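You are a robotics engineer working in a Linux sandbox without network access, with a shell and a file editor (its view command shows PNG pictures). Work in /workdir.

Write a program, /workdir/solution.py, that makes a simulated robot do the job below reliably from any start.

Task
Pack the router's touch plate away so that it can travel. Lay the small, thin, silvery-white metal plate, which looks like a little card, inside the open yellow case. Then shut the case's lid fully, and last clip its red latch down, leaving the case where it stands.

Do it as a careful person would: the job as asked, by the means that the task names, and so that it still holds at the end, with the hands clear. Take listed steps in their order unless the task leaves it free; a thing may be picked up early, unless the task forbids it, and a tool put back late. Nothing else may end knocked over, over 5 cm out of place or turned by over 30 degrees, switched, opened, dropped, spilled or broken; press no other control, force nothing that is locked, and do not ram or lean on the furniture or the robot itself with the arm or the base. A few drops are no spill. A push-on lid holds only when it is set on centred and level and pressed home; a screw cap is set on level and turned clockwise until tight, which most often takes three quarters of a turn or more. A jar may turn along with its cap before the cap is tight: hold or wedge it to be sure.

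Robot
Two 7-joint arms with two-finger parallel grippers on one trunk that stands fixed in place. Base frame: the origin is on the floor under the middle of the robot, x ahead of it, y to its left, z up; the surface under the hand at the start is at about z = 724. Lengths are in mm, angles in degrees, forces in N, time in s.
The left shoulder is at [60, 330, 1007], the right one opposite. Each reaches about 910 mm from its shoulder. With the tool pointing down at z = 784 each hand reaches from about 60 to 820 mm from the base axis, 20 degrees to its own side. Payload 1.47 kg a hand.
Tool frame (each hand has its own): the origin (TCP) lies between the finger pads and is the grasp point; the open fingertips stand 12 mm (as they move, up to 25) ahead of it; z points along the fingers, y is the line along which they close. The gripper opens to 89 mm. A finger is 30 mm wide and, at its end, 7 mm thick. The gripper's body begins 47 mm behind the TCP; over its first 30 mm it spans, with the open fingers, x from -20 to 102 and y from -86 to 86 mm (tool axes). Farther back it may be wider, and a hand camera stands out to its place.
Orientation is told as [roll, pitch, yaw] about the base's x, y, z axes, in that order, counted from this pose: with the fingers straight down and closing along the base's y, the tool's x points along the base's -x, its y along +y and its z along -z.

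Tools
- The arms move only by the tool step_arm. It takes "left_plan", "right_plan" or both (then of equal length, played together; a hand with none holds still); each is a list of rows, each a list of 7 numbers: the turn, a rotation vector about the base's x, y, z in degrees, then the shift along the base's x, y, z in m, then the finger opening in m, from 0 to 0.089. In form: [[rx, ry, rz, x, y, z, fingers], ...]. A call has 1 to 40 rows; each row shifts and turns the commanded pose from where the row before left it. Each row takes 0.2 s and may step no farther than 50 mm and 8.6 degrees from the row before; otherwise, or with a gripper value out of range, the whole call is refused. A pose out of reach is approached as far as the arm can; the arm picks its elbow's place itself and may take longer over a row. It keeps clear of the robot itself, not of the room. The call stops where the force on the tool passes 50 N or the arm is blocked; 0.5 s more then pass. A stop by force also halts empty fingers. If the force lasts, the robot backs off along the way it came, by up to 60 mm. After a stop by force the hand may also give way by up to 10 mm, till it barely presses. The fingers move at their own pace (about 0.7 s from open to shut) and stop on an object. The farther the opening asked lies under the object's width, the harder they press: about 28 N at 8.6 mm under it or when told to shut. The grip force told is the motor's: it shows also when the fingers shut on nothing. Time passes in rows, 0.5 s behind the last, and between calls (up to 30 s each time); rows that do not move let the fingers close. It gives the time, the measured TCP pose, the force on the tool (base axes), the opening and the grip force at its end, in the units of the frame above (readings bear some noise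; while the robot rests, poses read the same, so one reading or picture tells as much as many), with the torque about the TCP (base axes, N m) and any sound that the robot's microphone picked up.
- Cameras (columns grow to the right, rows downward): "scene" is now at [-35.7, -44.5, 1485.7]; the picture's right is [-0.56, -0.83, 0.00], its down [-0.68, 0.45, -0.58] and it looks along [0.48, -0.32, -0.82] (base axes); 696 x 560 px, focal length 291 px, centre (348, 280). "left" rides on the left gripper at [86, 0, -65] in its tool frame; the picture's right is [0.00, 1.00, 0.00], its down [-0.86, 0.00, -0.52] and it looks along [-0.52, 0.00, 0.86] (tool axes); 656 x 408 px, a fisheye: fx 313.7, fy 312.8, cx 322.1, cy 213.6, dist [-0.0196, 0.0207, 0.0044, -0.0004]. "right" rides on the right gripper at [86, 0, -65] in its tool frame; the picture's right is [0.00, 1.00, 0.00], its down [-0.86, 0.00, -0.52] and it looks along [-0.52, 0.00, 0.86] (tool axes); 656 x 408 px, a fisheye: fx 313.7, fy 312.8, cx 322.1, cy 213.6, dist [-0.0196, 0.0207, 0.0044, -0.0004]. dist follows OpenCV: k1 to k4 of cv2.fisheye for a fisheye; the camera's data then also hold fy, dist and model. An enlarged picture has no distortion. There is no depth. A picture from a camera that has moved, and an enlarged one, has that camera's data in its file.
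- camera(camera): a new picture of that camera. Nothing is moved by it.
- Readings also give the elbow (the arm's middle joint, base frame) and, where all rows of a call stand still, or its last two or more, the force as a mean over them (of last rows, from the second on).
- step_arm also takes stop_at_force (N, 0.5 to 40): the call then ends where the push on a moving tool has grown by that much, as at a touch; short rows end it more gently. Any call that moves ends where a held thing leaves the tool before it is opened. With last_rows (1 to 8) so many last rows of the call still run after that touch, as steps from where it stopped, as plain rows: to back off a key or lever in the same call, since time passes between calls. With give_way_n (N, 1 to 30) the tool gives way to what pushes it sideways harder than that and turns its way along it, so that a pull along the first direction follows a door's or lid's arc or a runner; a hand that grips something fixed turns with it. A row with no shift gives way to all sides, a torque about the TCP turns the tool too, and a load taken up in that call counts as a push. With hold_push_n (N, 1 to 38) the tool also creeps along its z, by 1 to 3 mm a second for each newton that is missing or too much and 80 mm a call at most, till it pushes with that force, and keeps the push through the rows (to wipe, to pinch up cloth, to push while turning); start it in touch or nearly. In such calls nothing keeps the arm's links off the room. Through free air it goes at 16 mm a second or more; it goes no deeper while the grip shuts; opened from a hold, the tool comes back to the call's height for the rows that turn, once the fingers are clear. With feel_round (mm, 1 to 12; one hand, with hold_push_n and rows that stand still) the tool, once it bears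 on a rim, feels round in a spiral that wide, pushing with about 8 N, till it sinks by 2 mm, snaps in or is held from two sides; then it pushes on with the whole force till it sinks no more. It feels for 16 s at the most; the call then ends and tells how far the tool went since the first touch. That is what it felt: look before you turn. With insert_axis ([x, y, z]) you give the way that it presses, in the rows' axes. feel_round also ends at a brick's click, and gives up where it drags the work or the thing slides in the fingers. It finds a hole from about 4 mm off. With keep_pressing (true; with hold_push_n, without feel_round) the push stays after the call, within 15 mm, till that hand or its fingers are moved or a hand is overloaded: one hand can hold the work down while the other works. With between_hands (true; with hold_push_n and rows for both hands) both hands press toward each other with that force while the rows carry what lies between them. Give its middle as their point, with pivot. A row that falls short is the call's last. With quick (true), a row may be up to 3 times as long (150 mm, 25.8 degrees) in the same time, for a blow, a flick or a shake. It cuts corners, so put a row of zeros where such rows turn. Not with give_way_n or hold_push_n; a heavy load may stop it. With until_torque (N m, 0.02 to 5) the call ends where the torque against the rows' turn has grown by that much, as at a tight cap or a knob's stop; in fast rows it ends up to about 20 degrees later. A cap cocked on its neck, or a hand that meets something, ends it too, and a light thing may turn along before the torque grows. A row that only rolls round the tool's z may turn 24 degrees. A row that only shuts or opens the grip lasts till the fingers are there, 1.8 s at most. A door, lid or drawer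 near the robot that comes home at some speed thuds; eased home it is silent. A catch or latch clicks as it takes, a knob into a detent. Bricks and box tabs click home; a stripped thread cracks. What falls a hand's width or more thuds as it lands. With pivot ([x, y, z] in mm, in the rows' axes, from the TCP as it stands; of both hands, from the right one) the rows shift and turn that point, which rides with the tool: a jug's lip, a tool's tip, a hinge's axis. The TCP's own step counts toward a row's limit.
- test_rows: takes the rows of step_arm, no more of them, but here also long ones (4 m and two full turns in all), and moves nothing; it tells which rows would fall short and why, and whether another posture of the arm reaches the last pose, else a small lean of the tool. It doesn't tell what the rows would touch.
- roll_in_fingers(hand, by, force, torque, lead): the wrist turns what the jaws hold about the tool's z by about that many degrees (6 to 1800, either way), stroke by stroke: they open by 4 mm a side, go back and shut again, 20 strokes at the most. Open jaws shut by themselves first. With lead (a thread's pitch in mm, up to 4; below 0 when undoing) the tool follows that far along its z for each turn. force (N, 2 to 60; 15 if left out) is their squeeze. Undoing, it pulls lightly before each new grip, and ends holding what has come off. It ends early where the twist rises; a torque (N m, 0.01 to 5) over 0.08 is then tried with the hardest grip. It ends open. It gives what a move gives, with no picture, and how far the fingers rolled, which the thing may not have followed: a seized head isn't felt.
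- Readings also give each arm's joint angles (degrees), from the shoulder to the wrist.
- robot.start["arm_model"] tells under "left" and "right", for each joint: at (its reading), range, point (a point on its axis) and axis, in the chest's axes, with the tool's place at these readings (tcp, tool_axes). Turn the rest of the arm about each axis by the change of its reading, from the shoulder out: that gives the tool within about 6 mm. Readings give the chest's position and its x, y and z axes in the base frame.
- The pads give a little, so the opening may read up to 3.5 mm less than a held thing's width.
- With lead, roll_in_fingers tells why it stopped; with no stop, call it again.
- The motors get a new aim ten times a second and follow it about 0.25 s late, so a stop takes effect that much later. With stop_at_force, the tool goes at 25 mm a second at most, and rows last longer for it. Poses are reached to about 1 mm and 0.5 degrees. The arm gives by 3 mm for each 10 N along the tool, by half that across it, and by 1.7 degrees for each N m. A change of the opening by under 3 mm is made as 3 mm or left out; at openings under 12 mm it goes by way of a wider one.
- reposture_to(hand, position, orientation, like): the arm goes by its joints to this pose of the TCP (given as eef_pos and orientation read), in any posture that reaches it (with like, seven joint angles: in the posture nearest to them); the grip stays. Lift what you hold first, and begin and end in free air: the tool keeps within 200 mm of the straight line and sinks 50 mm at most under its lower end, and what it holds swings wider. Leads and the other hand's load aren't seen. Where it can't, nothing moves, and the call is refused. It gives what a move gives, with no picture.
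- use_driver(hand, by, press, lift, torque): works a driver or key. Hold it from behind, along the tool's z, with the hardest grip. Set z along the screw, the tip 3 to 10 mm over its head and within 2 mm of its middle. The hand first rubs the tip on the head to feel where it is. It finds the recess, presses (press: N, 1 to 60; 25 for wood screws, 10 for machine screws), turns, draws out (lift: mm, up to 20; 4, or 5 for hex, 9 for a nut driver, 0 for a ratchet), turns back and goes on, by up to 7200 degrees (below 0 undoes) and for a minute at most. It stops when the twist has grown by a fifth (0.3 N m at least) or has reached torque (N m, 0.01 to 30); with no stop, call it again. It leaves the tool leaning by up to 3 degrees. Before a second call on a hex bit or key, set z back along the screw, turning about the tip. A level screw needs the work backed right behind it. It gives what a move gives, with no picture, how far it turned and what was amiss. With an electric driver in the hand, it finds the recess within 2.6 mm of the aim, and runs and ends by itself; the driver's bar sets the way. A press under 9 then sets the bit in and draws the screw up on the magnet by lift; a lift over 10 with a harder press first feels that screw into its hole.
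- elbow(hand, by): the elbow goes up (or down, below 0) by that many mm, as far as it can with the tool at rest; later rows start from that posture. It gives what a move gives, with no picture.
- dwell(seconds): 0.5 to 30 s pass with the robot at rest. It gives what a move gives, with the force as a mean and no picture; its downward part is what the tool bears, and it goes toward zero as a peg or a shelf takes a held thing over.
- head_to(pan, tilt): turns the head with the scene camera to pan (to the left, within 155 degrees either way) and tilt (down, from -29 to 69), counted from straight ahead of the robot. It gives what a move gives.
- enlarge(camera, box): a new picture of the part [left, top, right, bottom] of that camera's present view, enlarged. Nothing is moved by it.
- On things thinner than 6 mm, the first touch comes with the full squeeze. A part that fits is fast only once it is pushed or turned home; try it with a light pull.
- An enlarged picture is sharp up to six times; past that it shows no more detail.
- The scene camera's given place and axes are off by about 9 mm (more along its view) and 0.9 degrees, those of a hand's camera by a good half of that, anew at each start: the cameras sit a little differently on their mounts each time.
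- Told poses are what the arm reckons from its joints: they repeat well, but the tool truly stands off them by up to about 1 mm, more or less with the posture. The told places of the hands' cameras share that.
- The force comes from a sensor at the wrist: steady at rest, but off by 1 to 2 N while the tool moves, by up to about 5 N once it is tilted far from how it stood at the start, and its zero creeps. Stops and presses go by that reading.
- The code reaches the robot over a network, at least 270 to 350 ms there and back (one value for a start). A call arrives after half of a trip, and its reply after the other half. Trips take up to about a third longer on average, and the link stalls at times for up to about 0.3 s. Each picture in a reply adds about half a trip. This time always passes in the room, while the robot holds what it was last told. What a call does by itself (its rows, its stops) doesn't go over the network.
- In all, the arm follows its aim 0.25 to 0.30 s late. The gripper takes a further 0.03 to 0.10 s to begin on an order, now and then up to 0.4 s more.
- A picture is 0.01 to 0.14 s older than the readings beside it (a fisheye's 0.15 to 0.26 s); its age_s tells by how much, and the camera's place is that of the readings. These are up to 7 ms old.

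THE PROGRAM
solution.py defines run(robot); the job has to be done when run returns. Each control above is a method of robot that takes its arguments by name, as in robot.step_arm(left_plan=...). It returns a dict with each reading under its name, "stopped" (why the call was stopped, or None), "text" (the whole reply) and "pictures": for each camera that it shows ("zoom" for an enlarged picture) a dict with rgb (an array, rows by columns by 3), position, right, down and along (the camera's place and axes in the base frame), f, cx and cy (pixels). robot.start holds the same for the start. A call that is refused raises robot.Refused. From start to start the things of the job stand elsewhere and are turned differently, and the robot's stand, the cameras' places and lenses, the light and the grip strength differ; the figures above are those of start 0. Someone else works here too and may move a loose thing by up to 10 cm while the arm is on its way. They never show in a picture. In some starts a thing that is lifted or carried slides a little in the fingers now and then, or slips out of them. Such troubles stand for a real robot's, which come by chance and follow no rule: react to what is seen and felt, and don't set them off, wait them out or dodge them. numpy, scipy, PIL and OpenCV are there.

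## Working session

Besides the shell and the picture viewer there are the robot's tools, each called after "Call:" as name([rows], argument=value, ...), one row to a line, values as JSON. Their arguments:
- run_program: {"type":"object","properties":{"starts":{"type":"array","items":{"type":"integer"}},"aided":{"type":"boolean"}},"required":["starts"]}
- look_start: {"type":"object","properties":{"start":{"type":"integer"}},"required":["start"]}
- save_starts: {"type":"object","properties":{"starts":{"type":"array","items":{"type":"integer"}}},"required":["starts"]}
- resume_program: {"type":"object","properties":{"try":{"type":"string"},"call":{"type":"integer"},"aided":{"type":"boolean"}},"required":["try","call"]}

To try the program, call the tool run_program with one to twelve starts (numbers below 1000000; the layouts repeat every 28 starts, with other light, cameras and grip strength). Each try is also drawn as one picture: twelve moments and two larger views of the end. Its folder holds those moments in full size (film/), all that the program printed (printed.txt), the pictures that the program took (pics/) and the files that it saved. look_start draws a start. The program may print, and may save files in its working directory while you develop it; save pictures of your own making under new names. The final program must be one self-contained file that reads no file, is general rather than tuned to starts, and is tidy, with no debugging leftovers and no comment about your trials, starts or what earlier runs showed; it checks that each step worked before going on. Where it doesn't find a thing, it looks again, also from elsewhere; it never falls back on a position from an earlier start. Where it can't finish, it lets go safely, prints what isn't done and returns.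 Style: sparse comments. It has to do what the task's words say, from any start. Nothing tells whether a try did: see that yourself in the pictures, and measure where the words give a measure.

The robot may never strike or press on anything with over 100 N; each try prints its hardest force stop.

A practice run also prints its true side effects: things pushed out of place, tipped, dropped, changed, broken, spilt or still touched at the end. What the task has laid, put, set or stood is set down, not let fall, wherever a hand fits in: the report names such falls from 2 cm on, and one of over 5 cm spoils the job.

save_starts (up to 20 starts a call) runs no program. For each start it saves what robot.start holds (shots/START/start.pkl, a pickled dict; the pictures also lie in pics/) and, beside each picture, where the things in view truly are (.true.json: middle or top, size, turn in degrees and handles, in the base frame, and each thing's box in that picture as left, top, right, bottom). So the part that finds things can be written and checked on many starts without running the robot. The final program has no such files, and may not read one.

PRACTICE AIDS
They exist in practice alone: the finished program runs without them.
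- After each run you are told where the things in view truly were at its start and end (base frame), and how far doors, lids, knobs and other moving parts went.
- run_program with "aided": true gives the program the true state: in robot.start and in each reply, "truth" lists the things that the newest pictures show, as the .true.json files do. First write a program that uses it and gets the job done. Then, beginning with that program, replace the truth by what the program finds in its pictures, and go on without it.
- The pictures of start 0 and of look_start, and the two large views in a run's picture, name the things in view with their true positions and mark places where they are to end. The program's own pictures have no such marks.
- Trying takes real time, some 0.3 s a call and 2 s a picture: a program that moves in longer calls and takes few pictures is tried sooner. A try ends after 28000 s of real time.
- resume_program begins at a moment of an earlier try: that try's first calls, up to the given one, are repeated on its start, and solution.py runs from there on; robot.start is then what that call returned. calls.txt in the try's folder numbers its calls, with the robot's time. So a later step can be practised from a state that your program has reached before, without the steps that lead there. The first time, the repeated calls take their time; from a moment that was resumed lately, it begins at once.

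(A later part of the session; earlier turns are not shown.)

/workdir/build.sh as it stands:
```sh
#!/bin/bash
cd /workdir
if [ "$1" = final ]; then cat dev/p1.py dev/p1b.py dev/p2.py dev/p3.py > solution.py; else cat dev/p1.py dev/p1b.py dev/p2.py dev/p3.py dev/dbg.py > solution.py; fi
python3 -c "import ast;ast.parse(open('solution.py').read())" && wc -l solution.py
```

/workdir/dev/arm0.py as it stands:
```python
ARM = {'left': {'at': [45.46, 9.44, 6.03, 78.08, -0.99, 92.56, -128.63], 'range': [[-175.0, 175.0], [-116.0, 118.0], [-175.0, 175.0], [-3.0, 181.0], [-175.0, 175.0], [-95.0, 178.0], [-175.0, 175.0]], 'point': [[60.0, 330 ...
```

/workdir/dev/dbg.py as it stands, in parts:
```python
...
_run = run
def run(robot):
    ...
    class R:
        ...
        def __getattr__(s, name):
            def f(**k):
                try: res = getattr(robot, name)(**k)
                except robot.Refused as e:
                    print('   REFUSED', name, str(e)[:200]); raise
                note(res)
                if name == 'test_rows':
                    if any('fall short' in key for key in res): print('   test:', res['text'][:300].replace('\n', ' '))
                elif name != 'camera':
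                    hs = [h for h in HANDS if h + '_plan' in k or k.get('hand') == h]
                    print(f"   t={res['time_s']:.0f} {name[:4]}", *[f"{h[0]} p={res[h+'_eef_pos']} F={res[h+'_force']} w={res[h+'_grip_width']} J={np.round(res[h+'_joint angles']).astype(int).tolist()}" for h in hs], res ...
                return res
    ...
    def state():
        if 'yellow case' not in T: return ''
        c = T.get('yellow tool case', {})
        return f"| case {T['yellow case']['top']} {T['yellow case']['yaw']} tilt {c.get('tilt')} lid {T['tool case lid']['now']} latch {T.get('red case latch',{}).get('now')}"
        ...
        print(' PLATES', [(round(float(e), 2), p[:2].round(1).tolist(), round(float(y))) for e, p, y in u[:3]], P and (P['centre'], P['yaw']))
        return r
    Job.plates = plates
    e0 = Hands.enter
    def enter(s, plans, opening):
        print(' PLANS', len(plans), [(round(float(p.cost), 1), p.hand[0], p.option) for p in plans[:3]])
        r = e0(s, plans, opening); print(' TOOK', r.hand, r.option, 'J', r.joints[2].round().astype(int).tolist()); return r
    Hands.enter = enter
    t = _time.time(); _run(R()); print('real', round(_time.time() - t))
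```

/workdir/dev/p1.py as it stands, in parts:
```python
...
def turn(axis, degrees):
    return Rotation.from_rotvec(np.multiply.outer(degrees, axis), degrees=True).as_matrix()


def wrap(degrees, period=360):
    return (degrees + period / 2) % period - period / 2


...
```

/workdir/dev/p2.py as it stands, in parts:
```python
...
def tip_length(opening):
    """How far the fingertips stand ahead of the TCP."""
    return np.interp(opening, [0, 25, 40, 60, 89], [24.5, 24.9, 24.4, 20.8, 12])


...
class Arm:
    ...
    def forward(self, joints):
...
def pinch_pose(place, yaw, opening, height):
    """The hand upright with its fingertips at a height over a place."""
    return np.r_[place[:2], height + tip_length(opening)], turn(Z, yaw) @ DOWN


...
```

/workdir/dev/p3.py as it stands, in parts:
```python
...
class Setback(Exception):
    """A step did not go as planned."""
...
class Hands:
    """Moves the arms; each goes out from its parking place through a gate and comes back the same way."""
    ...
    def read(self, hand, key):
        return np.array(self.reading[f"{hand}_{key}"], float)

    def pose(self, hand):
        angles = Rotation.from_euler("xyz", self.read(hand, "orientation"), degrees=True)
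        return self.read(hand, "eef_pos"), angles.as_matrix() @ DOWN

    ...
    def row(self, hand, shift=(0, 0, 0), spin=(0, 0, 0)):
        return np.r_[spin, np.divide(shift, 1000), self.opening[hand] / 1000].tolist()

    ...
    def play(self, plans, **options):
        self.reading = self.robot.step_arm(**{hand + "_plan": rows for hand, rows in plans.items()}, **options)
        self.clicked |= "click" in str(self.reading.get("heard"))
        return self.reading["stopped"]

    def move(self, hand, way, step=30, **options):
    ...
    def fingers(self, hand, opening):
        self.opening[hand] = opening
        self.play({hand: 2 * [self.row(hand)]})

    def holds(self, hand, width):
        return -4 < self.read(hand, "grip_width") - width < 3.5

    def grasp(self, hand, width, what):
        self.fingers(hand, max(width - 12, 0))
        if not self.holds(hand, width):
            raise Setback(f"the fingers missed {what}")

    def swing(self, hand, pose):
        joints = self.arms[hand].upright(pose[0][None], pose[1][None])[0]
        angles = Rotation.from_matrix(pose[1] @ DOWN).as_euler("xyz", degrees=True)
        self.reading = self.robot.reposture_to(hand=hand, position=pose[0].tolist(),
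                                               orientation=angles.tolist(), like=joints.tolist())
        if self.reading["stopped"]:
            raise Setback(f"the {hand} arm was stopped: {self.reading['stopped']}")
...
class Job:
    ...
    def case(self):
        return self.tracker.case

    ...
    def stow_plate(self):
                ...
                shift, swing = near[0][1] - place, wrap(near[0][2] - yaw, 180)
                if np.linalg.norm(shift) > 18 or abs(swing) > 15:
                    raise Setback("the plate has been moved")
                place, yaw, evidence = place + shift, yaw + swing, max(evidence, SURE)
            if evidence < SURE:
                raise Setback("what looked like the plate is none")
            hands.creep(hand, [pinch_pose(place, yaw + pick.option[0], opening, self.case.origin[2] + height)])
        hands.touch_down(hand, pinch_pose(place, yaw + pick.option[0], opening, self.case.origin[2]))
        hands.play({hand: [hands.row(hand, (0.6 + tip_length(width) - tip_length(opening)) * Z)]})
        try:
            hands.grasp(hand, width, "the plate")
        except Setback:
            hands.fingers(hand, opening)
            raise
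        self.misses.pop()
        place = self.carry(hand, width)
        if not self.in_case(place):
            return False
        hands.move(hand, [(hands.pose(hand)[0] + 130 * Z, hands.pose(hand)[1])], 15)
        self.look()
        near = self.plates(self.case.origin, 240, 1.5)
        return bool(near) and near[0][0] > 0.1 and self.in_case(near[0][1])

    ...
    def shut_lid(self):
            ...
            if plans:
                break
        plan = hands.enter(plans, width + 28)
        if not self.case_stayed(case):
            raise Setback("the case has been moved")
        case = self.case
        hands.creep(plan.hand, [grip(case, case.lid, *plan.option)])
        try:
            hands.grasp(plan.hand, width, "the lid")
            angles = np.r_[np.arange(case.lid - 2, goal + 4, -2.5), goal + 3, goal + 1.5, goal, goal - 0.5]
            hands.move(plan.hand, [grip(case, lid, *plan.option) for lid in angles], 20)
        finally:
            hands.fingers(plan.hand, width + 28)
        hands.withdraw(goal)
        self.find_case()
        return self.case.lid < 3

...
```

```bash
cd /workdir; cat > dev/x1.py <<'EOF'


def run(robot):
    np.set_printoptions(suppress=True, precision=1, linewidth=200)
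    import time
    S = dict(robot.start)
    class RR:
        start = S
        def __getattr__(s, n): return getattr(robot, n)
    S['arm_model'] = S.get('arm_model') or ARM
    h = Hands(RR()); hand = 'left'
    def plate():
        return next(t for t in h.reading['truth'] if t['name'] == 'aluminium touch plate')
    h.opening[hand] = 44
    def say(tag): print('   ', tag, h.pose(hand)[0], h.read(hand, 'force'), h.read(hand, 'grip_width'), plate()['centre'], plate()['yaw'], plate().get('tilt'))
    for mode, op, w, off, dy in [('old', 44, 25, 2, 2), ('old', 44, 25, -2, 0), ('old', 40, 25, 2, 0), ('new', 44, 25, 2, 2), ('new', 44, 25, 6, -6), ('new', 44, 25, -6, 6), ('new', 44, 25, 0, 12), ('new', 44, 25, 4, 0), ('new', 76, 60, 2, 0), ('new', 76, 60, -4, 5), ('new', 76, 60, 0, -8)]:
        P = plate(); yaw = 40 + wrap(P['yaw'] - 40, 180) + dy + (90 if w > 50 else 0); place = np.array(P['centre']) + turn(Z, yaw) @ Y * off
        h.fingers(hand, op)
        h.move(hand, [pinch_pose(place, yaw, op, 724 + 7)], 30)
        h.play({hand: h.rows(hand, [pinch_pose(place, yaw, op, 724 - 10)], 1)}, stop_at_force=3)
        print(mode, op, off, dy); say('touch')
        if mode == 'old':
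            h.play({hand: [h.row(hand, (0.6 + tip_length(w) - tip_length(op)) * Z)]}); say('raised')
            h.fingers(hand, 13)
        else:
            rows = []; last = op
            for o in np.arange(op - 4, w - 13, -4):
                h.opening[hand] = o; rows.append(h.row(hand, 0.7 * Z * (tip_length(max(o, w)) - tip_length(max(last, w))))); last = o
            h.play({hand: rows})
        say('shut')
        if h.holds(hand, w):
            h.play({hand: 3 * [h.row(hand, 3 * Z)]}); say('lift')
            h.play({hand: 14 * [h.row(hand, -Z)]}, stop_at_force=3)
        h.opening[hand] = op
        h.play({hand: 2 * [h.row(hand)] + 2 * [h.row(hand, 4 * Z)]})
EOF
cat dev/p1.py dev/p1b.py dev/p2.py dev/p3.py dev/arm0.py dev/x1.py > solution.py
```

```text
(no output)
```

Call:
resume_program(try="runs/016_start0", call=19, aided=true)

```text
start 0: the program ran to its end; ended at 210 s after 76 calls; force stops 0; side effects: none; picture: runs/018_start0/film.png
truly, at the start (base frame, mm): aluminium touch plate middle [392.0, -34.0, 725.0], turned 38.0 degrees; yellow case top [394.0, -252.0, 728.0], turned 157.0 degrees; tool case lid middle [512.0, -302.0, 853.0], turned to 105.0 degrees (shut 0.0, open 105.0); red case latch middle [519.0, -304.0, 956.0], turned to 80.0 degrees (shut 0.0, open 80.0); blast gate middle [447.0, -760.0, 1152.0], slid to 0.0 (shut 0.0, open 68.0); control box plug middle [600.0, 0.0, 774.0], turned 180.0 degrees; orange-ringed surfacing router bit middle [495.0, 110.0, 755.0], turned 180.0 degrees; yellow tool case middle [391.0, -251.0, 755.0], turned 157.0 degrees; green-ringed dovetail router bit middle [495.0, 140.0, 757.0], turned 180.0 degrees; stick battery middle [565.0, 115.0, 770.0], turned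 -90.0 degrees
truly, at the end (base frame, mm): aluminium touch plate middle [387.0, -28.0, 725.0], turned 58.0 degrees; yellow case top [394.0, -252.0, 728.0], turned 157.0 degrees; tool case lid middle [512.0, -302.0, 853.0], turned to 105.0 degrees (shut 0.0, open 105.0); red case latch middle [519.0, -304.0, 956.0], turned to 80.0 degrees (shut 0.0, open 80.0); control box plug middle [600.0, 0.0, 774.0], turned 180.0 degrees; yellow tool case middle [391.0, -251.0, 755.0], turned 157.0 degrees; beech bit block middle [495.0, 170.0, 739.0], turned 180.0 degrees; stick battery middle [565.0, 115.0, 770.0], turned -90.0 degrees; control box cord middle [576.0, 156.0, 740.0]; router plug middle [686.0, 0.0, 774.0], turned 180.0 degrees; Reset button middle [520.0, 372.0, 782.0], slid to -0.0 (shut 0.0, open 3.0); oil brush middle [790.0, -175.0, 732.0], turned -90.0 degrees; Hold button middle [548.0, 372.0, 782.0], slid to -0.0 (shut 0.0, open 3.0); extractor switch middle [288.0, -645.0, 665.0], slid to -0.0 (shut 0.0, open 30.0)
truly, parts that move: tool case lid turns from 0 (shut) to 105 (open) degrees: 105 at the start, 105 to 105 on the way, 105 at the end; red case latch turns from 0 (shut) to 80 (open) degrees: 80 at the start, 80 to 80 on the way, 80 at the end; blast gate slides from 0 (shut) to 68 (open) mm: 0 at the start, 0 to 0 on the way, 0 at the end; program dial turns from 0 (shut) to 180 (open) degrees: 0 at the start, 0 to 0 on the way, 0 at the end; Reset button slides from 0 (shut) to 3 (open) mm: -0 at the start, -0 to -0 on the way, -0 at the end; Hold button slides from 0 (shut) to 3 (open) mm: -0 at the start, -0 to -0 on the way, -0 at the end; extractor switch slides from 0 (shut) to 30 (open) mm: -0 at the start, -0 to -0 on the way,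 -0 at the end
  raised [393.7 -36.1 749.7] [ 0.3  0.1 -0.2] 44.1 [392.0, -34.0, 725.0] 39.0 0
    shut [394.2 -36.8 751.9] [-0.1  0.4  4.3] 12.9 [394.0, -37.0, 725.0] 39.0 0
old 40 2 0
    touch [393.4 -35.2 748.1] [ 0.4  0.4 -0.1] 39.9 [394.0, -37.0, 725.0] 39.0 0
    raised [393.5 -35.1 749.1] [ 0.4  0.1 -0.5] 39.9 [394.0, -37.0, 725.0] 39.0 0
    shut [393.5 -35.2 749.1] [ 0.4  0.2 -0.4] 24.8 [393.0, -35.0, 726.0] 39.0 0
    lift [393.5 -34.9 758.1] [ 0.   0.1 -0.3] 24.8 [393.0, -35.0, 735.0] 39.0 0
new 44 2 2
    touch [391.  -34.2 747.4] [0.2 0.3 0.5] 44.1 [392.0, -36.0, 725.0] 39.0 0
    shut [390.9 -34.5 749. ] [-0.2  0.3  2.9] 24.8 [391.0, -35.0, 726.0] 41.0 0
    lift [390.5 -33.9 757.5] [ 0.   0.  -0.5] 24.8 [391.0, -34.0, 734.0] 41.0 0
new 44 6 -6
    touch [387.5 -29.5 747.5] [-0.3  0.4  0.5] 44.1 [391.0, -34.0, 725.0] 41.0 0
    shut [387.2 -29.4 749. ] [-0.3  0.4  2.3] 24.8 [388.0, -29.0, 726.0] 35.0 0
    lift [387.5 -29.  757.4] [-0.1 -0.1 -0.3] 24.8 [388.0, -29.0, 734.0] 35.0 0
new 44 -6 6
    touch [392.1 -32.5 747.5] [ 0.4 -0.1  0.2] 44.1 [388.0, -28.0, 725.0] 35.0 0
    shut [392.1 -33.  749. ] [-0.3  0.4  2.8] 24.8 [393.0, -33.0, 725.0] 41.0 0
    lift [391.8 -32.4 757.3] [ 0.2  0.  -0.6] 24.8 [392.0, -32.0, 734.0] 41.0 0
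new 44 0 12
    touch [392.6 -33.1 747.6] [ 0.1 -0.3  0.4] 44.1 [393.0, -33.0, 725.0] 41.0 0
    shut [392.7 -33.4 748.8] [-0.4  0.4  2.9] 25.2 [393.0, -33.0, 726.0] 53.0 0
    lift [392.6 -33.3 757.5] [ 0.1  0.  -0.2] 25.2 [393.0, -33.0, 734.0] 53.0 0
new 44 4 0
    touch [390.1 -29.9 747.4] [0.3 0.2 0.3] 44.1 [393.0, -33.0, 725.0] 53.0 0
    shut [389.8 -29.7 749.2] [0.1 0.8 2.6] 24.8 [390.0, -30.0, 726.0] 53.0 0
    lift [390.1 -29.9 757.4] [ 0.2  0.  -0.4] 24.8 [390.0, -30.0, 734.0] 53.0 0
new 76 2 0
    touch [388.2 -32.2 740.8] [0.  0.3 0.9] 75.9 [390.0, -30.0, 725.0] 53.0 0
    shut [388.  -32.3 745.1] [ 0.3 -0.1  2.4] 59.8 [388.0, -33.0, 726.0] 53.0 0
    lift [387.8 -31.5 752.5] [ 0.4  0.2 -0.3] 59.8 [388.0, -32.0, 733.0] 53.0 0
new 76 -4 5
    touch [390.6 -29.1 740.9] [ 0.4 -0.2  0.4] 75.9 [388.0, -33.0, 725.0] 53.0 0
    shut [390.4 -29.2 745.1] [0.1 0.4 2.6] 60.5 [388.0, -28.0, 726.0] 59.0 0
    lift [390.1 -28.9 752.4] [ 0.2  0.  -0.1] 60.5 [388.0, -28.0, 733.0] 59.0 0
new 76 0 -8
    touch [388.1 -27.9 740.8] [ 0.2 -0.1  0.6] 75.9 [388.0, -28.0, 725.0] 59.0 0
    shut [388.2 -28.5 744.7] [ 0.  -0.1  3.3] 62.6 [387.0, -28.0, 726.0] 59.0 0
    lift [387.5 -27.6 753. ] [ 0.3 -0.4 -0.4] 62.6 [387.0, -27.0, 734.0] 59.0 0
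```

```bash
cd /workdir; python3 - <<'EOF'
import re
s=open('dev/p3.py').read()
s=s.replace('''    def grasp(self, hand, width, what):
        self.fingers(hand, max(width - 12, 0))
        if not self.holds(hand, width):
            raise Setback(f"the fingers missed {what}")
''','''    def grasp(self, hand, width, what):
        """Shuts the fingers slowly, drawing back about as much as their tips come forward."""
        rows, wide, along = [], self.opening[hand], self.pose(hand)[1][:, 2]
        for opening in np.linspace(wide, width - 12, 9)[1:]:
            growth = tip_length(max(opening, width)) - tip_length(max(self.opening[hand], width))
            self.opening[hand] = opening
            rows.append(self.row(hand, -0.7 * growth * along))
        if self.play({hand: rows}) or not self.holds(hand, width):
            self.fingers(hand, wide)
            raise Setback(f"the fingers missed {what}")
''')
s=s.replace('''        hands.play({hand: [hands.row(hand, (0.6 + tip_length(width) - tip_length(opening)) * Z)]})
        try:
            hands.grasp(hand, width, "the plate")
        except Setback:
            hands.fingers(hand, opening)
            raise
''','''        hands.grasp(hand, width, "the plate")
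''')
s=s.replace('''        try:
            hands.grasp(plan.hand, width, "the lid")
            angles = np.r_[np.arange(case.lid - 2, goal + 4, -2.5), goal + 3, goal + 1.5, goal, goal - 0.5]
''','''        hands.grasp(plan.hand, width, "the lid")
        try:
            angles = np.r_[np.arange(case.lid - 2, goal + 6, -2.5), goal + np.array([5, 3.5, 2.5, 1.8, 1.2, 0.6, 0, -0.5])]
''')
open('dev/p3.py','w').write(s)
d=open('dev/dbg.py').read()
d=d.replace("""res['stopped'] or '', res.get('heard') or '', state())""","""('STOP ' + res['stopped'][:14] + ' ' + res['stopped'][30:75]) if res['stopped'] else '', res.get('heard') or '', state())""")
d=d.replace("""return f"| case {T['yellow case']['top']} {T['yellow case']['yaw']} tilt {c.get('tilt')} lid {T['tool case lid']['now']} latch {T.get('red case latch',{}).get('now')}\"""",
"""P = T.get('aluminium touch plate', {})
        now = f"| case {T['yellow case']['top']} {T['yellow case']['yaw']} tilt {c.get('tilt')} lid {T.get('tool case lid',{}).get('now')} latch {T.get('red case latch',{}).get('now')} plate {P.get('centre')} {P.get('yaw')} {P.get('tilt')}"
        if now == T.get('last'): return ''
        T['last'] = now
        return now""")
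d=d.replace("""    t = _time.time(); _run(R()); print('real', round(_time.time() - t))""","""    t = _time.time(); _run(R()); print('real', round(_time.time() - t), 'cpu', round(_time.process_time()))
    print(' ' * 1500)""")
open('dev/dbg.py','w').write(d)
EOF
./build.sh
```

```text
951 solution.py
```

Call:
run_program(starts=[1,2,3,4], aided=true)

```text
start 1: the program ran to its end; ended at 339 s after 147 calls; force stops 0; side effects: none; picture: runs/019_start1/film.png
truly, at the start (base frame, mm): aluminium touch plate middle [322.0, -146.0, 725.0], turned -107.0 degrees; yellow case top [399.0, -3.0, 728.0], turned -58.0 degrees; tool case lid middle [330.0, 105.0, 853.0], turned to 105.0 degrees (shut 0.0, open 105.0); red case latch middle [326.0, 111.0, 956.0], turned to 80.0 degrees (shut 0.0, open 80.0); yellow tool case middle [401.0, -6.0, 755.0], turned -58.0 degrees; orange-ringed surfacing router bit middle [495.0, 210.0, 755.0], turned 180.0 degrees; green-ringed dovetail router bit middle [495.0, 240.0, 757.0], turned 180.0 degrees; blue-ringed ball router bit middle [495.0, 270.0, 760.0], turned 180.0 degrees; yellow-ringed vee router bit middle [495.0, 300.0, 759.0], turned 180.0 degrees; stick battery middle [565.0, 215.0, 770.0], turned -90.0 degrees; red-ringed straight router bit middle [495.0, 330.0, 761.0], turned 180.0 degrees; beech bit block middle [495.0, 270.0, 739.0], turned 180.0 degrees; control box plug middle [600.0, 100.0, 774.0], turned 180.0 degrees
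truly, at the end (base frame, mm): tool case lid middle [398.0, -7.0, 820.0], turned to -0.0 degrees (shut 0.0, open 105.0); red case latch middle [443.0, -76.0, 778.0], turned to -0.0 degrees (shut 0.0, open 80.0); blast gate middle [447.0, -660.0, 1152.0], slid to 0.0 (shut 0.0, open 68.0); extractor switch middle [288.0, -545.0, 665.0], slid to -0.0 (shut 0.0, open 30.0); Reset button middle [520.0, 472.0, 782.0], slid to -0.0 (shut 0.0, open 3.0); Probe button middle [520.0, 508.0, 782.0], slid to -0.0 (shut 0.0, open 3.0); Z minus button middle [520.0, 550.0, 782.0], slid to -0.0 (shut 0.0, open 3.0); program dial middle [536.0, 424.0, 788.0], turned to 0.0 degrees (shut 0.0, open 180.0); Y minus button middle [520.0, 615.0, 782.0], slid to -0.0 (shut 0.0, open 3.0); Hold button middle [548.0, 472.0, 782.0], slid to -0.0 (shut 0.0, open 3.0); Park button middle [548.0, 508.0, 782.0], slid to -0.0 (shut 0.0, open 3.0); red-ringed straight router bit middle [495.0, 330.0, 761.0], turned 180.0 degrees
truly, parts that move: tool case lid turns from 0 (shut) to 105 (open) degrees: 105 at the start, -0 to 105 on the way, -0 at the end; red case latch turns from 0 (shut) to 80 (open) degrees: 80 at the start, -0 to 80 on the way, -0 at the end; Reset button slides from 0 (shut) to 3 (open) mm: -0 at the start, -0 to -0 on the way, -0 at the end; Probe button slides from 0 (shut) to 3 (open) mm: -0 at the start, -0 to -0 on the way, -0 at the end; Z minus button slides from 0 (shut) to 3 (open) mm: -0 at the start, -0 to -0 on the way, -0 at the end; program dial turns from 0 (shut) to 180 (open) degrees: 0 at the start, 0 to 0 on the way, 0 at the end; Y minus button slides from 0 (shut) to 3 (open) mm: -0 at the start, -0 to -0 on the way, -0 at the end; Hold button slides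 from 0 (shut) to 3 (open) mm: -0 at the start, -0 to -0 on the way, -0 at the end
J=[59, 4, -26, 152, 78, 30, 88] r p=[467.1, -104.2, 775.3] F=[-0.1, 0.0, 0.2] w=0.0 J=[25, 34, -6, 104, 24, 70, 67]   
   t=321 step r p=[501.1, -117.4, 834.5] F=[0.0, 0.1, -0.1] w=0.0 J=[23, 32, -7, 95, 22, 80, 69]   
   t=325 step r p=[257.8, -234.4, 1073.7] F=[-0.2, 0.2, 0.0] w=0.0 J=[25, -51, 1, 139, 0, 92, 87]   
   t=327 repo r p=[215.4, -486.1, 1073.9] F=[-0.1, 0.2, 0.1] w=0.0 J=[-45, -51, 0, 139, 0, 92, 75]   
   t=329 step r p=[215.7, -485.8, 1074.0] F=[-0.1, 0.1, 0.0] w=88.8 J=[-45, -51, 0, 139, 0, 92, 75]   
   t=331 step l p=[346.2, 123.7, 833.9] F=[-0.8, 0.5, -0.4] w=0.0 J=[55, -14, -31, 159, 49, 31, 108]   
   t=334 step l p=[239.3, 202.1, 1074.8] F=[0.3, -0.4, 0.0] w=0.0 J=[32, -52, 2, 139, 2, 92, 160]   
   t=337 repo l p=[215.4, 485.9, 1074.2] F=[0.1, -0.1, 0.4] w=0.0 J=[-45, -51, 0, 139, 0, 92, 75]   
   t=339 step l p=[215.7, 485.6, 1074.0] F=[0.1, -0.2, 0.3] w=88.8 J=[-45, -51, 0, 139, 0, 92, 75]   
Done: plate in the case, lid shut, latch clipped.
real 777 cpu 86

start 2: the program ran to its end; ended at 1318 s after 480 calls; force stops 0; side effects: touch plate was dropped, not set down; aluminium touch plate was let fall 6 cm into its place; picture: runs/019_start2/film.png
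truly, at the start (base frame, mm): aluminium touch plate middle [355.0, 206.0, 725.0], turned 63.0 degrees; yellow case top [311.0, 42.0, 728.0], turned 122.0 degrees; tool case lid middle [379.0, -67.0, 853.0], turned to 105.0 degrees (shut 0.0, open 105.0); red case latch middle [383.0, -73.0, 956.0], turned to 80.0 degrees (shut 0.0, open 80.0); orange-ringed surfacing router bit middle [495.0, 160.0, 755.0], turned 180.0 degrees; green-ringed dovetail router bit middle [495.0, 190.0, 757.0], turned 180.0 degrees; blue-ringed ball router bit middle [495.0, 220.0, 760.0], turned 180.0 degrees; yellow-ringed vee router bit middle [495.0, 250.0, 759.0], turned 180.0 degrees; red-ringed straight router bit middle [495.0, 280.0, 761.0], turned 180.0 degrees; stick battery middle [565.0, 165.0, 770.0], turned -90.0 degrees; yellow tool case middle [309.0, 45.0, 755.0], turned 122.0 degrees; beech bit block middle [495.0, 220.0, 739.0], turned 180.0 degrees; program dial middle [536.0, 374.0, 788.0], turned to 0.0 degrees (shut 0.0, open 180.0)
truly, at the end (base frame, mm): aluminium touch plate middle [368.0, 96.0, 725.0], turned 117.0 degrees; yellow case top [311.0, 42.0, 728.0], turned 122.0 degrees; tool case lid middle [379.0, -67.0, 853.0], turned to 105.0 degrees (shut 0.0, open 105.0); red case latch middle [383.0, -73.0, 956.0], turned to 80.0 degrees (shut 0.0, open 80.0); blast gate middle [447.0, -710.0, 1152.0], slid to 0.0 (shut 0.0, open 68.0); Z minus button middle [520.0, 500.0, 782.0], slid to -0.0 (shut 0.0, open 3.0); Probe button middle [520.0, 458.0, 782.0], slid to -0.0 (shut 0.0, open 3.0); Reset button middle [520.0, 422.0, 782.0], slid to -0.0 (shut 0.0, open 3.0); Y minus button middle [520.0, 565.0, 782.0], slid to -0.0 (shut 0.0, open 3.0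); extractor switch middle [288.0, -595.0, 665.0], slid to -0.0 (shut 0.0, open 30.0); Park button middle [548.0, 458.0, 782.0], slid to -0.0 (shut 0.0, open 3.0); program dial middle [536.0, 374.0, 788.0], turned to 0.0 degrees (shut 0.0, open 180.0); X plus button middle [548.0, 536.0, 782.0], slid to -0.0 (shut 0.0, open 3.0); Hold button middle [548.0, 422.0, 782.0], slid to -0.0 (shut 0.0, open 3.0)
truly, parts that move: tool case lid turns from 0 (shut) to 105 (open) degrees: 105 at the start, 105 to 105 on the way, 105 at the end; red case latch turns from 0 (shut) to 80 (open) degrees: 80 at the start, 80 to 80 on the way, 80 at the end; program dial turns from 0 (shut) to 180 (open) degrees: 0 at the start, 0 to 0 on the way, 0 at the end; Z minus button slides from 0 (shut) to 3 (open) mm: -0 at the start, -0 to -0 on the way, -0 at the end; Probe button slides from 0 (shut) to 3 (open) mm: -0 at the start, -0 to -0 on the way, -0 at the end; Reset button slides from 0 (shut) to 3 (open) mm: -0 at the start, -0 to -0 on the way, -0 at the end; Y minus button slides from 0 (shut) to 3 (open) mm: -0 at the start, -0 to -0 on the way, -0 at the end; Park button slides from 0 (shut) to 3 (open) mm: -0 at the start, -0 to -0 on the way, -0 at the end
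2 repo l p=[253.1, 225.0, 1074.2] F=[0.2, 0.0, 0.2] w=88.3 J=[29, -51, 0, 139, 0, 92, -61]   
   t=1305 step l p=[431.5, 129.9, 1074.1] F=[0.2, 0.3, 0.1] w=88.3 J=[29, -11, 0, 111, 0, 80, -61]   
 LOOK True [310.4  42.  122.1 104.8 723.9] sd [0.3 0.3 0.2 0.3] sup [80. 89. 58.] err [-0.6 -0.   0.1 -0.2] 1.8s
   t=1310 step l p=[430.4, 130.1, 1073.7] F=[0.0, 0.0, 0.0] w=88.3 J=[29, -11, 0, 111, 0, 80, -62]   
   t=1312 step l p=[253.7, 225.9, 1073.9] F=[0.2, 0.1, -0.2] w=88.3 J=[28, -51, 0, 139, 0, 92, -62]   
   t=1316 repo l p=[215.5, 485.4, 1074.2] F=[0.1, -0.3, 0.0] w=88.3 J=[-45, -51, 0, 139, 0, 92, 75]   
   t=1318 step l p=[215.7, 485.2, 1074.2] F=[0.2, -0.2, 0.1] w=88.3 J=[-45, -51, 0, 139, 0, 92, 75]   
 PLATES [(0.21, [367.0, 96.0], 120), (0.11, [627.0, 140.0], 116), (0.05, [739.0, -118.0], 100)] ([368.0, 96.0, 725.0], 117.0)
 PLANS 0 []
stow_plate: no way there is in reach
Not done: the plate is not in the case; the lid is not shut; the latch is not clipped
real 2692 cpu 681

start 3: the program ran to its end; ended at 96 s after 39 calls; force stops 0; side effects: none; picture: runs/019_start3/film.png
truly, at the start (base frame, mm): aluminium touch plate middle [365.0, 84.0, 725.0], turned 102.0 degrees; yellow case top [620.0, -92.0, 728.0], turned -119.0 degrees; tool case lid middle [681.0, 20.0, 853.0], turned to 105.0 degrees (shut 0.0, open 105.0); red case latch middle [685.0, 27.0, 956.0], turned to 80.0 degrees (shut 0.0, open 80.0); orange-ringed surfacing router bit middle [495.0, 210.0, 755.0], turned 180.0 degrees; green-ringed dovetail router bit middle [495.0, 240.0, 757.0], turned 180.0 degrees; stick battery middle [565.0, 215.0, 770.0], turned -90.0 degrees; control box plug middle [600.0, 100.0, 774.0], turned 180.0 degrees; blue-ringed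 ball router bit middle [495.0, 270.0, 760.0], turned 180.0 degrees
truly, at the end (base frame, mm): aluminium touch plate middle [609.0, -111.0, 729.0], turned 91.0 degrees; yellow case top [620.0, -92.0, 728.0], turned -119.0 degrees; tool case lid middle [681.0, 20.0, 853.0], turned to 105.0 degrees (shut 0.0, open 105.0); yellow tool case middle [618.0, -95.0, 755.0], turned -119.0 degrees; control box plug middle [600.0, 100.0, 774.0], turned 180.0 degrees; router plug middle [686.0, 100.0, 774.0], turned 180.0 degrees; oil brush middle [790.0, -75.0, 732.0], turned -90.0 degrees; oil dish middle [820.0, -245.0, 739.0], turned 180.0 degrees; pencil middle [510.0, -363.0, 728.0], turned 180.0 degrees; beeswax block middle [795.0, -340.0, 736.0], turned -170.0 degrees; pliers handle middle [902.0, -106.0, 729.0], turned to 0.0 degrees (shut -14.0, open 8.0); stick battery middle [565.0, 215.0, 770.0], turned -90.0 degrees; orange-ringed surfacing router bit middle [495.0, 210.0, 755.0], turned 180.0 degrees; small blue pliers middle [932.0, -104.0, 729.0], turned -110.0 degrees; control box cord middle [576.0, 256.0, 740.0]; extractor switch middle [288.0, -545.0, 665.0], slid to -0.0 (shut 0.0, open 30.0)
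truly, parts that move: tool case lid turns from 0 (shut) to 105 (open) degrees: 105 at the start, 105 to 105 on the way, 105 at the end; red case latch turns from 0 (shut) to 80 (open) degrees: 80 at the start, 80 to 80 on the way, 80 at the end; Reset button slides from 0 (shut) to 3 (open) mm: -0 at the start, -0 to -0 on the way, -0 at the end; Probe button slides from 0 (shut) to 3 (open) mm: -0 at the start, -0 to -0 on the way, -0 at the end; Z minus button slides from 0 (shut) to 3 (open) mm: -0 at the start, -0 to -0 on the way, -0 at the end; program dial turns from 0 (shut) to 180 (open) degrees: 0 at the start, 0 to 0 on the way, 0 at the end; Y minus button slides from 0 (shut) to 3 (open) mm: -0 at the start, -0 to -0 on the way, -0 at the end; Hold button slides from 0 (shut) to 3 (open) mm: -0 at the start, -0 to -0 on the way, -0 at the end
0.3, 0.0, 0.0] w=24.9 J=[37, 65, 4, 51, -4, 64, -48] STOP stopped in row the force on the tool changed by as much as w  | case [620.0, -92.0, 728.0] -119.0 tilt 0 lid 105.0 latch 80.0 plate [609.0, -111.0, 730.0] 91.0 0
   t=87 step l p=[608.9, -113.1, 754.0] F=[0.0, -0.3, -0.1] w=36.0 J=[37, 65, 4, 51, -4, 64, -48]   | case [620.0, -92.0, 728.0] -119.0 tilt 0 lid 105.0 latch 80.0 plate [609.0, -111.0, 729.0] 91.0 0
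   t=90 step l p=[608.3, -113.4, 884.1] F=[-0.4, 0.6, 0.1] w=36.0 J=[37, 59, 5, 41, -4, 80, -48]   
 LOOK True [619.4 -93.5 241.2 104.9 723.1] sd [0.8 0.8 0.2 0.5] sup [ 64. 256.  56.] err [-0.6 -1.5  0.2 -0.1] 2.1s
 PLATES [(0.8, [609.1, -110.1], 92), (0.05, [701.9, -161.0], 108), (0.0, [512.9, -17.0], 92)] ([609.0, -111.0, 729.0], 91.0)
   t=96 step l p=[608.1, -112.9, 925.9] F=[-0.2, -0.2, -0.7] w=36.0 J=[38, 64, 4, 24, -3, 91, -49]   
Stopped: the left hand fell short
Not done: the plate is not in the case; the lid is not shut; the latch is not clipped
real 239 cpu 35

start 4: the program ran to its end; ended at 276 s after 121 calls; force stops 0; side effects: none; picture: runs/019_start4/film.png
truly, at the start (base frame, mm): aluminium touch plate middle [260.0, 267.0, 725.0], turned 68.0 degrees; yellow case top [348.0, -23.0, 728.0], turned -37.0 degrees; tool case lid middle [246.0, 55.0, 853.0], turned to 105.0 degrees (shut 0.0, open 105.0); red case latch middle [240.0, 59.0, 956.0], turned to 80.0 degrees (shut 0.0, open 80.0); yellow-ringed vee router bit middle [495.0, 250.0, 759.0], turned 180.0 degrees; blue-ringed ball router bit middle [495.0, 220.0, 760.0], turned 180.0 degrees; green-ringed dovetail router bit middle [495.0, 190.0, 757.0], turned 180.0 degrees; red-ringed straight router bit middle [495.0, 280.0, 761.0], turned 180.0 degrees; orange-ringed surfacing router bit middle [495.0, 160.0, 755.0], turned 180.0 degrees
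truly, at the end (base frame, mm): tool case lid middle [347.0, -21.0, 820.0], turned to -0.0 degrees (shut 0.0, open 105.0); red case latch middle [412.0, -72.0, 778.0], turned to -0.0 degrees (shut 0.0, open 80.0); Z minus button middle [520.0, 500.0, 782.0], slid to -0.0 (shut 0.0, open 3.0); Probe button middle [520.0, 458.0, 782.0], slid to -0.0 (shut 0.0, open 3.0); Reset button middle [520.0, 422.0, 782.0], slid to -0.0 (shut 0.0, open 3.0); Y minus button middle [520.0, 565.0, 782.0], slid to -0.0 (shut 0.0, open 3.0); extractor switch middle [288.0, -595.0, 665.0], slid to -0.0 (shut 0.0, open 30.0); Park button middle [548.0, 458.0, 782.0], slid to -0.0 (shut 0.0, open 3.0); program dial middle [536.0, 374.0, 788.0], turned to 0.0 degrees (shut 0.0, open 180.0); X plus button middle [548.0, 536.0, 782.0], slid to -0.0 (shut 0.0, open 3.0); Hold button middle [548.0, 422.0, 782.0], slid to -0.0 (shut 0.0, open 3.0)
truly, parts that move: tool case lid turns from 0 (shut) to 105 (open) degrees: 105 at the start, -0 to 105 on the way, -0 at the end; red case latch turns from 0 (shut) to 80 (open) degrees: 80 at the start, -0 to 80 on the way, -0 at the end; Z minus button slides from 0 (shut) to 3 (open) mm: -0 at the start, -0 to -0 on the way, -0 at the end; Probe button slides from 0 (shut) to 3 (open) mm: -0 at the start, -0 to -0 on the way, -0 at the end; Reset button slides from 0 (shut) to 3 (open) mm: -0 at the start, -0 to -0 on the way, -0 at the end; Y minus button slides from 0 (shut) to 3 (open) mm: -0 at the start, -0 to -0 on the way, -0 at the end; Park button slides from 0 (shut) to 3 (open) mm: -0 at the start, -0 to -0 on the way, -0 at the end; program dial turns from 0 (shut) to 180 (open) degrees: 0 at the start, 0 to 0 on the way, 0 at the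 end
7, 73, 59]   | case [349.0, -24.0, 728.0] -38.0 tilt 0 lid -0.0 latch -0.0 plate [367.0, -37.0, 729.0] -10.0 0
   t=255 step r p=[479.8, -93.3, 835.2] F=[-0.4, -0.6, -0.4] w=0.0 J=[26, 34, -4, 92, 16, 84, 60]   
   t=259 step r p=[251.1, -221.6, 1074.4] F=[-0.1, -0.3, 0.3] w=0.0 J=[28, -52, 1, 139, 0, 92, 73]   
   t=261 repo r p=[215.0, -485.7, 1074.0] F=[-0.2, -0.3, -0.1] w=0.0 J=[-45, -51, 0, 139, 0, 92, 75]   
   t=263 step r p=[215.3, -485.5, 1074.1] F=[-0.2, -0.2, -0.1] w=88.9 J=[-45, -51, 0, 139, 0, 92, 75]   
   t=265 step l p=[240.2, 45.6, 846.1] F=[0.3, 0.9, -0.2] w=0.0 J=[53, -20, 11, 162, -24, 29, -137]   
   t=268 step l p=[178.3, 144.7, 1075.1] F=[0.2, 0.7, 0.3] w=0.0 J=[62, -51, -2, 139, -2, 92, -160]   
   t=274 repo l p=[215.8, 485.9, 1073.8] F=[0.0, -0.1, -0.3] w=0.0 J=[-46, -51, 0, 139, 0, 92, 75]   
   t=276 step l p=[215.8, 485.7, 1074.0] F=[0.2, 0.1, -0.2] w=88.9 J=[-46, -51, 0, 139, 0, 92, 75]   
Done: plate in the case, lid shut, latch clipped.
real 640 cpu 57
```

```bash
cd /workdir; for d in $(ls -d runs/* | tail -4); do echo == $d; grep -v -E '^ ( |LOOK|PLATES|$)' $d/printed.txt | cut -c1-200; done
```

```text
== runs/019_start1
 PLANS 4 [(16.0, 'r', (0,)), (16.4, 'l', (0,)), (18.1, 'r', (180,))]
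 TOOK right (0,) J [35, -20, 0, 157, 0, 43, 142]
stow_plate: the right hand was stopped: stopped in row 9 (right hand): the held thing left the tool; the commanded pose is now the measured one
 PLANS 4 [(16.7, 'l', (0,)), (16.7, 'r', (0,)), (18.3, 'r', (180,))]
 TOOK left (0,) J [62, 20, 0, 110, 0, 50, -58]
 PLANS 17 [(7.5, 'l', (1, 270, 15)), (7.6, 'l', (1, 90, 15)), (7.9, 'l', (1, 270, 30))]
 TOOK left (1, 270, 15) J [20, -26, -2, 140, 22, 66, 39]
 PLANS 45 [(10.0, 'r', (180, 40, 0)), (10.0, 'r', (0, 40, 0)), (10.2, 'r', (180, 40, -12))]
 TOOK right (180, 40, 0) J [72, 27, 2, 83, -26, 94, 134]
 PLANS 11 [(10.1, 'l', (0, 25, -20)), (10.4, 'l', (-30, 25, -20)), (11.0, 'l', (0, 25, -10))]
 TOOK left (0, 25, -20) J [29, -10, -4, 157, 56, 35, 104]
 PLANS 57 [(5.1, 'r', (0, 25, 20)), (5.2, 'r', (0, 25, 10)), (5.6, 'r', (0, 25, 0))]
 TOOK right (0, 25, 20) J [15, 28, -1, 91, 19, 87, 72]
Done: plate in the case, lid shut, latch clipped.
real 777 cpu 86
== runs/019_start2
 PLANS 3 [(15.7, 'l', (180,)), (16.4, 'r', (180,)), (18.7, 'l', (0,))]
 TOOK left (180,) J [23, -19, 0, 156, 0, 43, 85]
stow_plate: the left hand was stopped: stopped in row 7 (left hand): the held thing left the tool; the commanded pose is now the measured one
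 PLANS 0 []
stow_plate: no way there is in reach
 PLANS 0 []
stow_plate: no way there is in reach
 PLANS 0 []
stow_plate: no way there is in reach
 PLANS 0 []
stow_plate: no way there is in reach
 PLANS 0 []
stow_plate: no way there is in reach
 PLANS 0 []
stow_plate: no way there is in reach
 PLANS 0 []
stow_plate: no way there is in reach
 PLANS 0 []
stow_plate: no way there is in reach
 PLANS 0 []
stow_plate: no way there is in reach
Not done: the plate is not in the case; the lid is not shut; the latch is not clipped
real 2692 cpu 681
== runs/019_start3
 PLANS 4 [(16.0, 'l', (0,)), (16.1, 'r', (180,)), (16.1, 'r', (0,))]
 TOOK left (0,) J [39, -5, 0, 142, 0, 43, -39]
Stopped: the left hand fell short
Not done: the plate is not in the case; the lid is not shut; the latch is not clipped
real 239 cpu 35
== runs/019_start4
 PLANS 1 [(20.0, 'r', (180,))]
 TOOK right (180,) J [72, 37, 0, 84, 0, 59, 4]
 PLANS 15 [(7.6, 'l', (1, 270, 30)), (7.7, 'l', (1, 270, 15)), (7.8, 'l', (1, 90, 30))]
 TOOK left (1, 270, 30) J [25, -44, -4, 156, 33, 66, 58]
 PLANS 25 [(12.7, 'r', (0, 50, -12)), (13.1, 'r', (0, 60, -12)), (13.2, 'r', (0, 60, -24))]
 TOOK right (0, 50, -12) J [74, 7, 1, 107, -18, 83, -51]
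 PLANS 20 [(13.3, 'l', (0, 15, 10)), (14.0, 'l', (0, 15, 0)), (14.9, 'l', (-30, 15, -20))]
 TOOK left (0, 15, 10) J [61, -17, 2, 160, -29, 31, -133]
 PLANS 57 [(3.7, 'r', (0, 25, 20)), (3.8, 'r', (0, 25, 10)), (4.0, 'r', (0, 25, 0))]
 TOOK right (0, 25, 20) J [22, 31, -1, 86, 13, 93, 62]
Done: plate in the case, lid shut, latch clipped.
real 640 cpu 57
```

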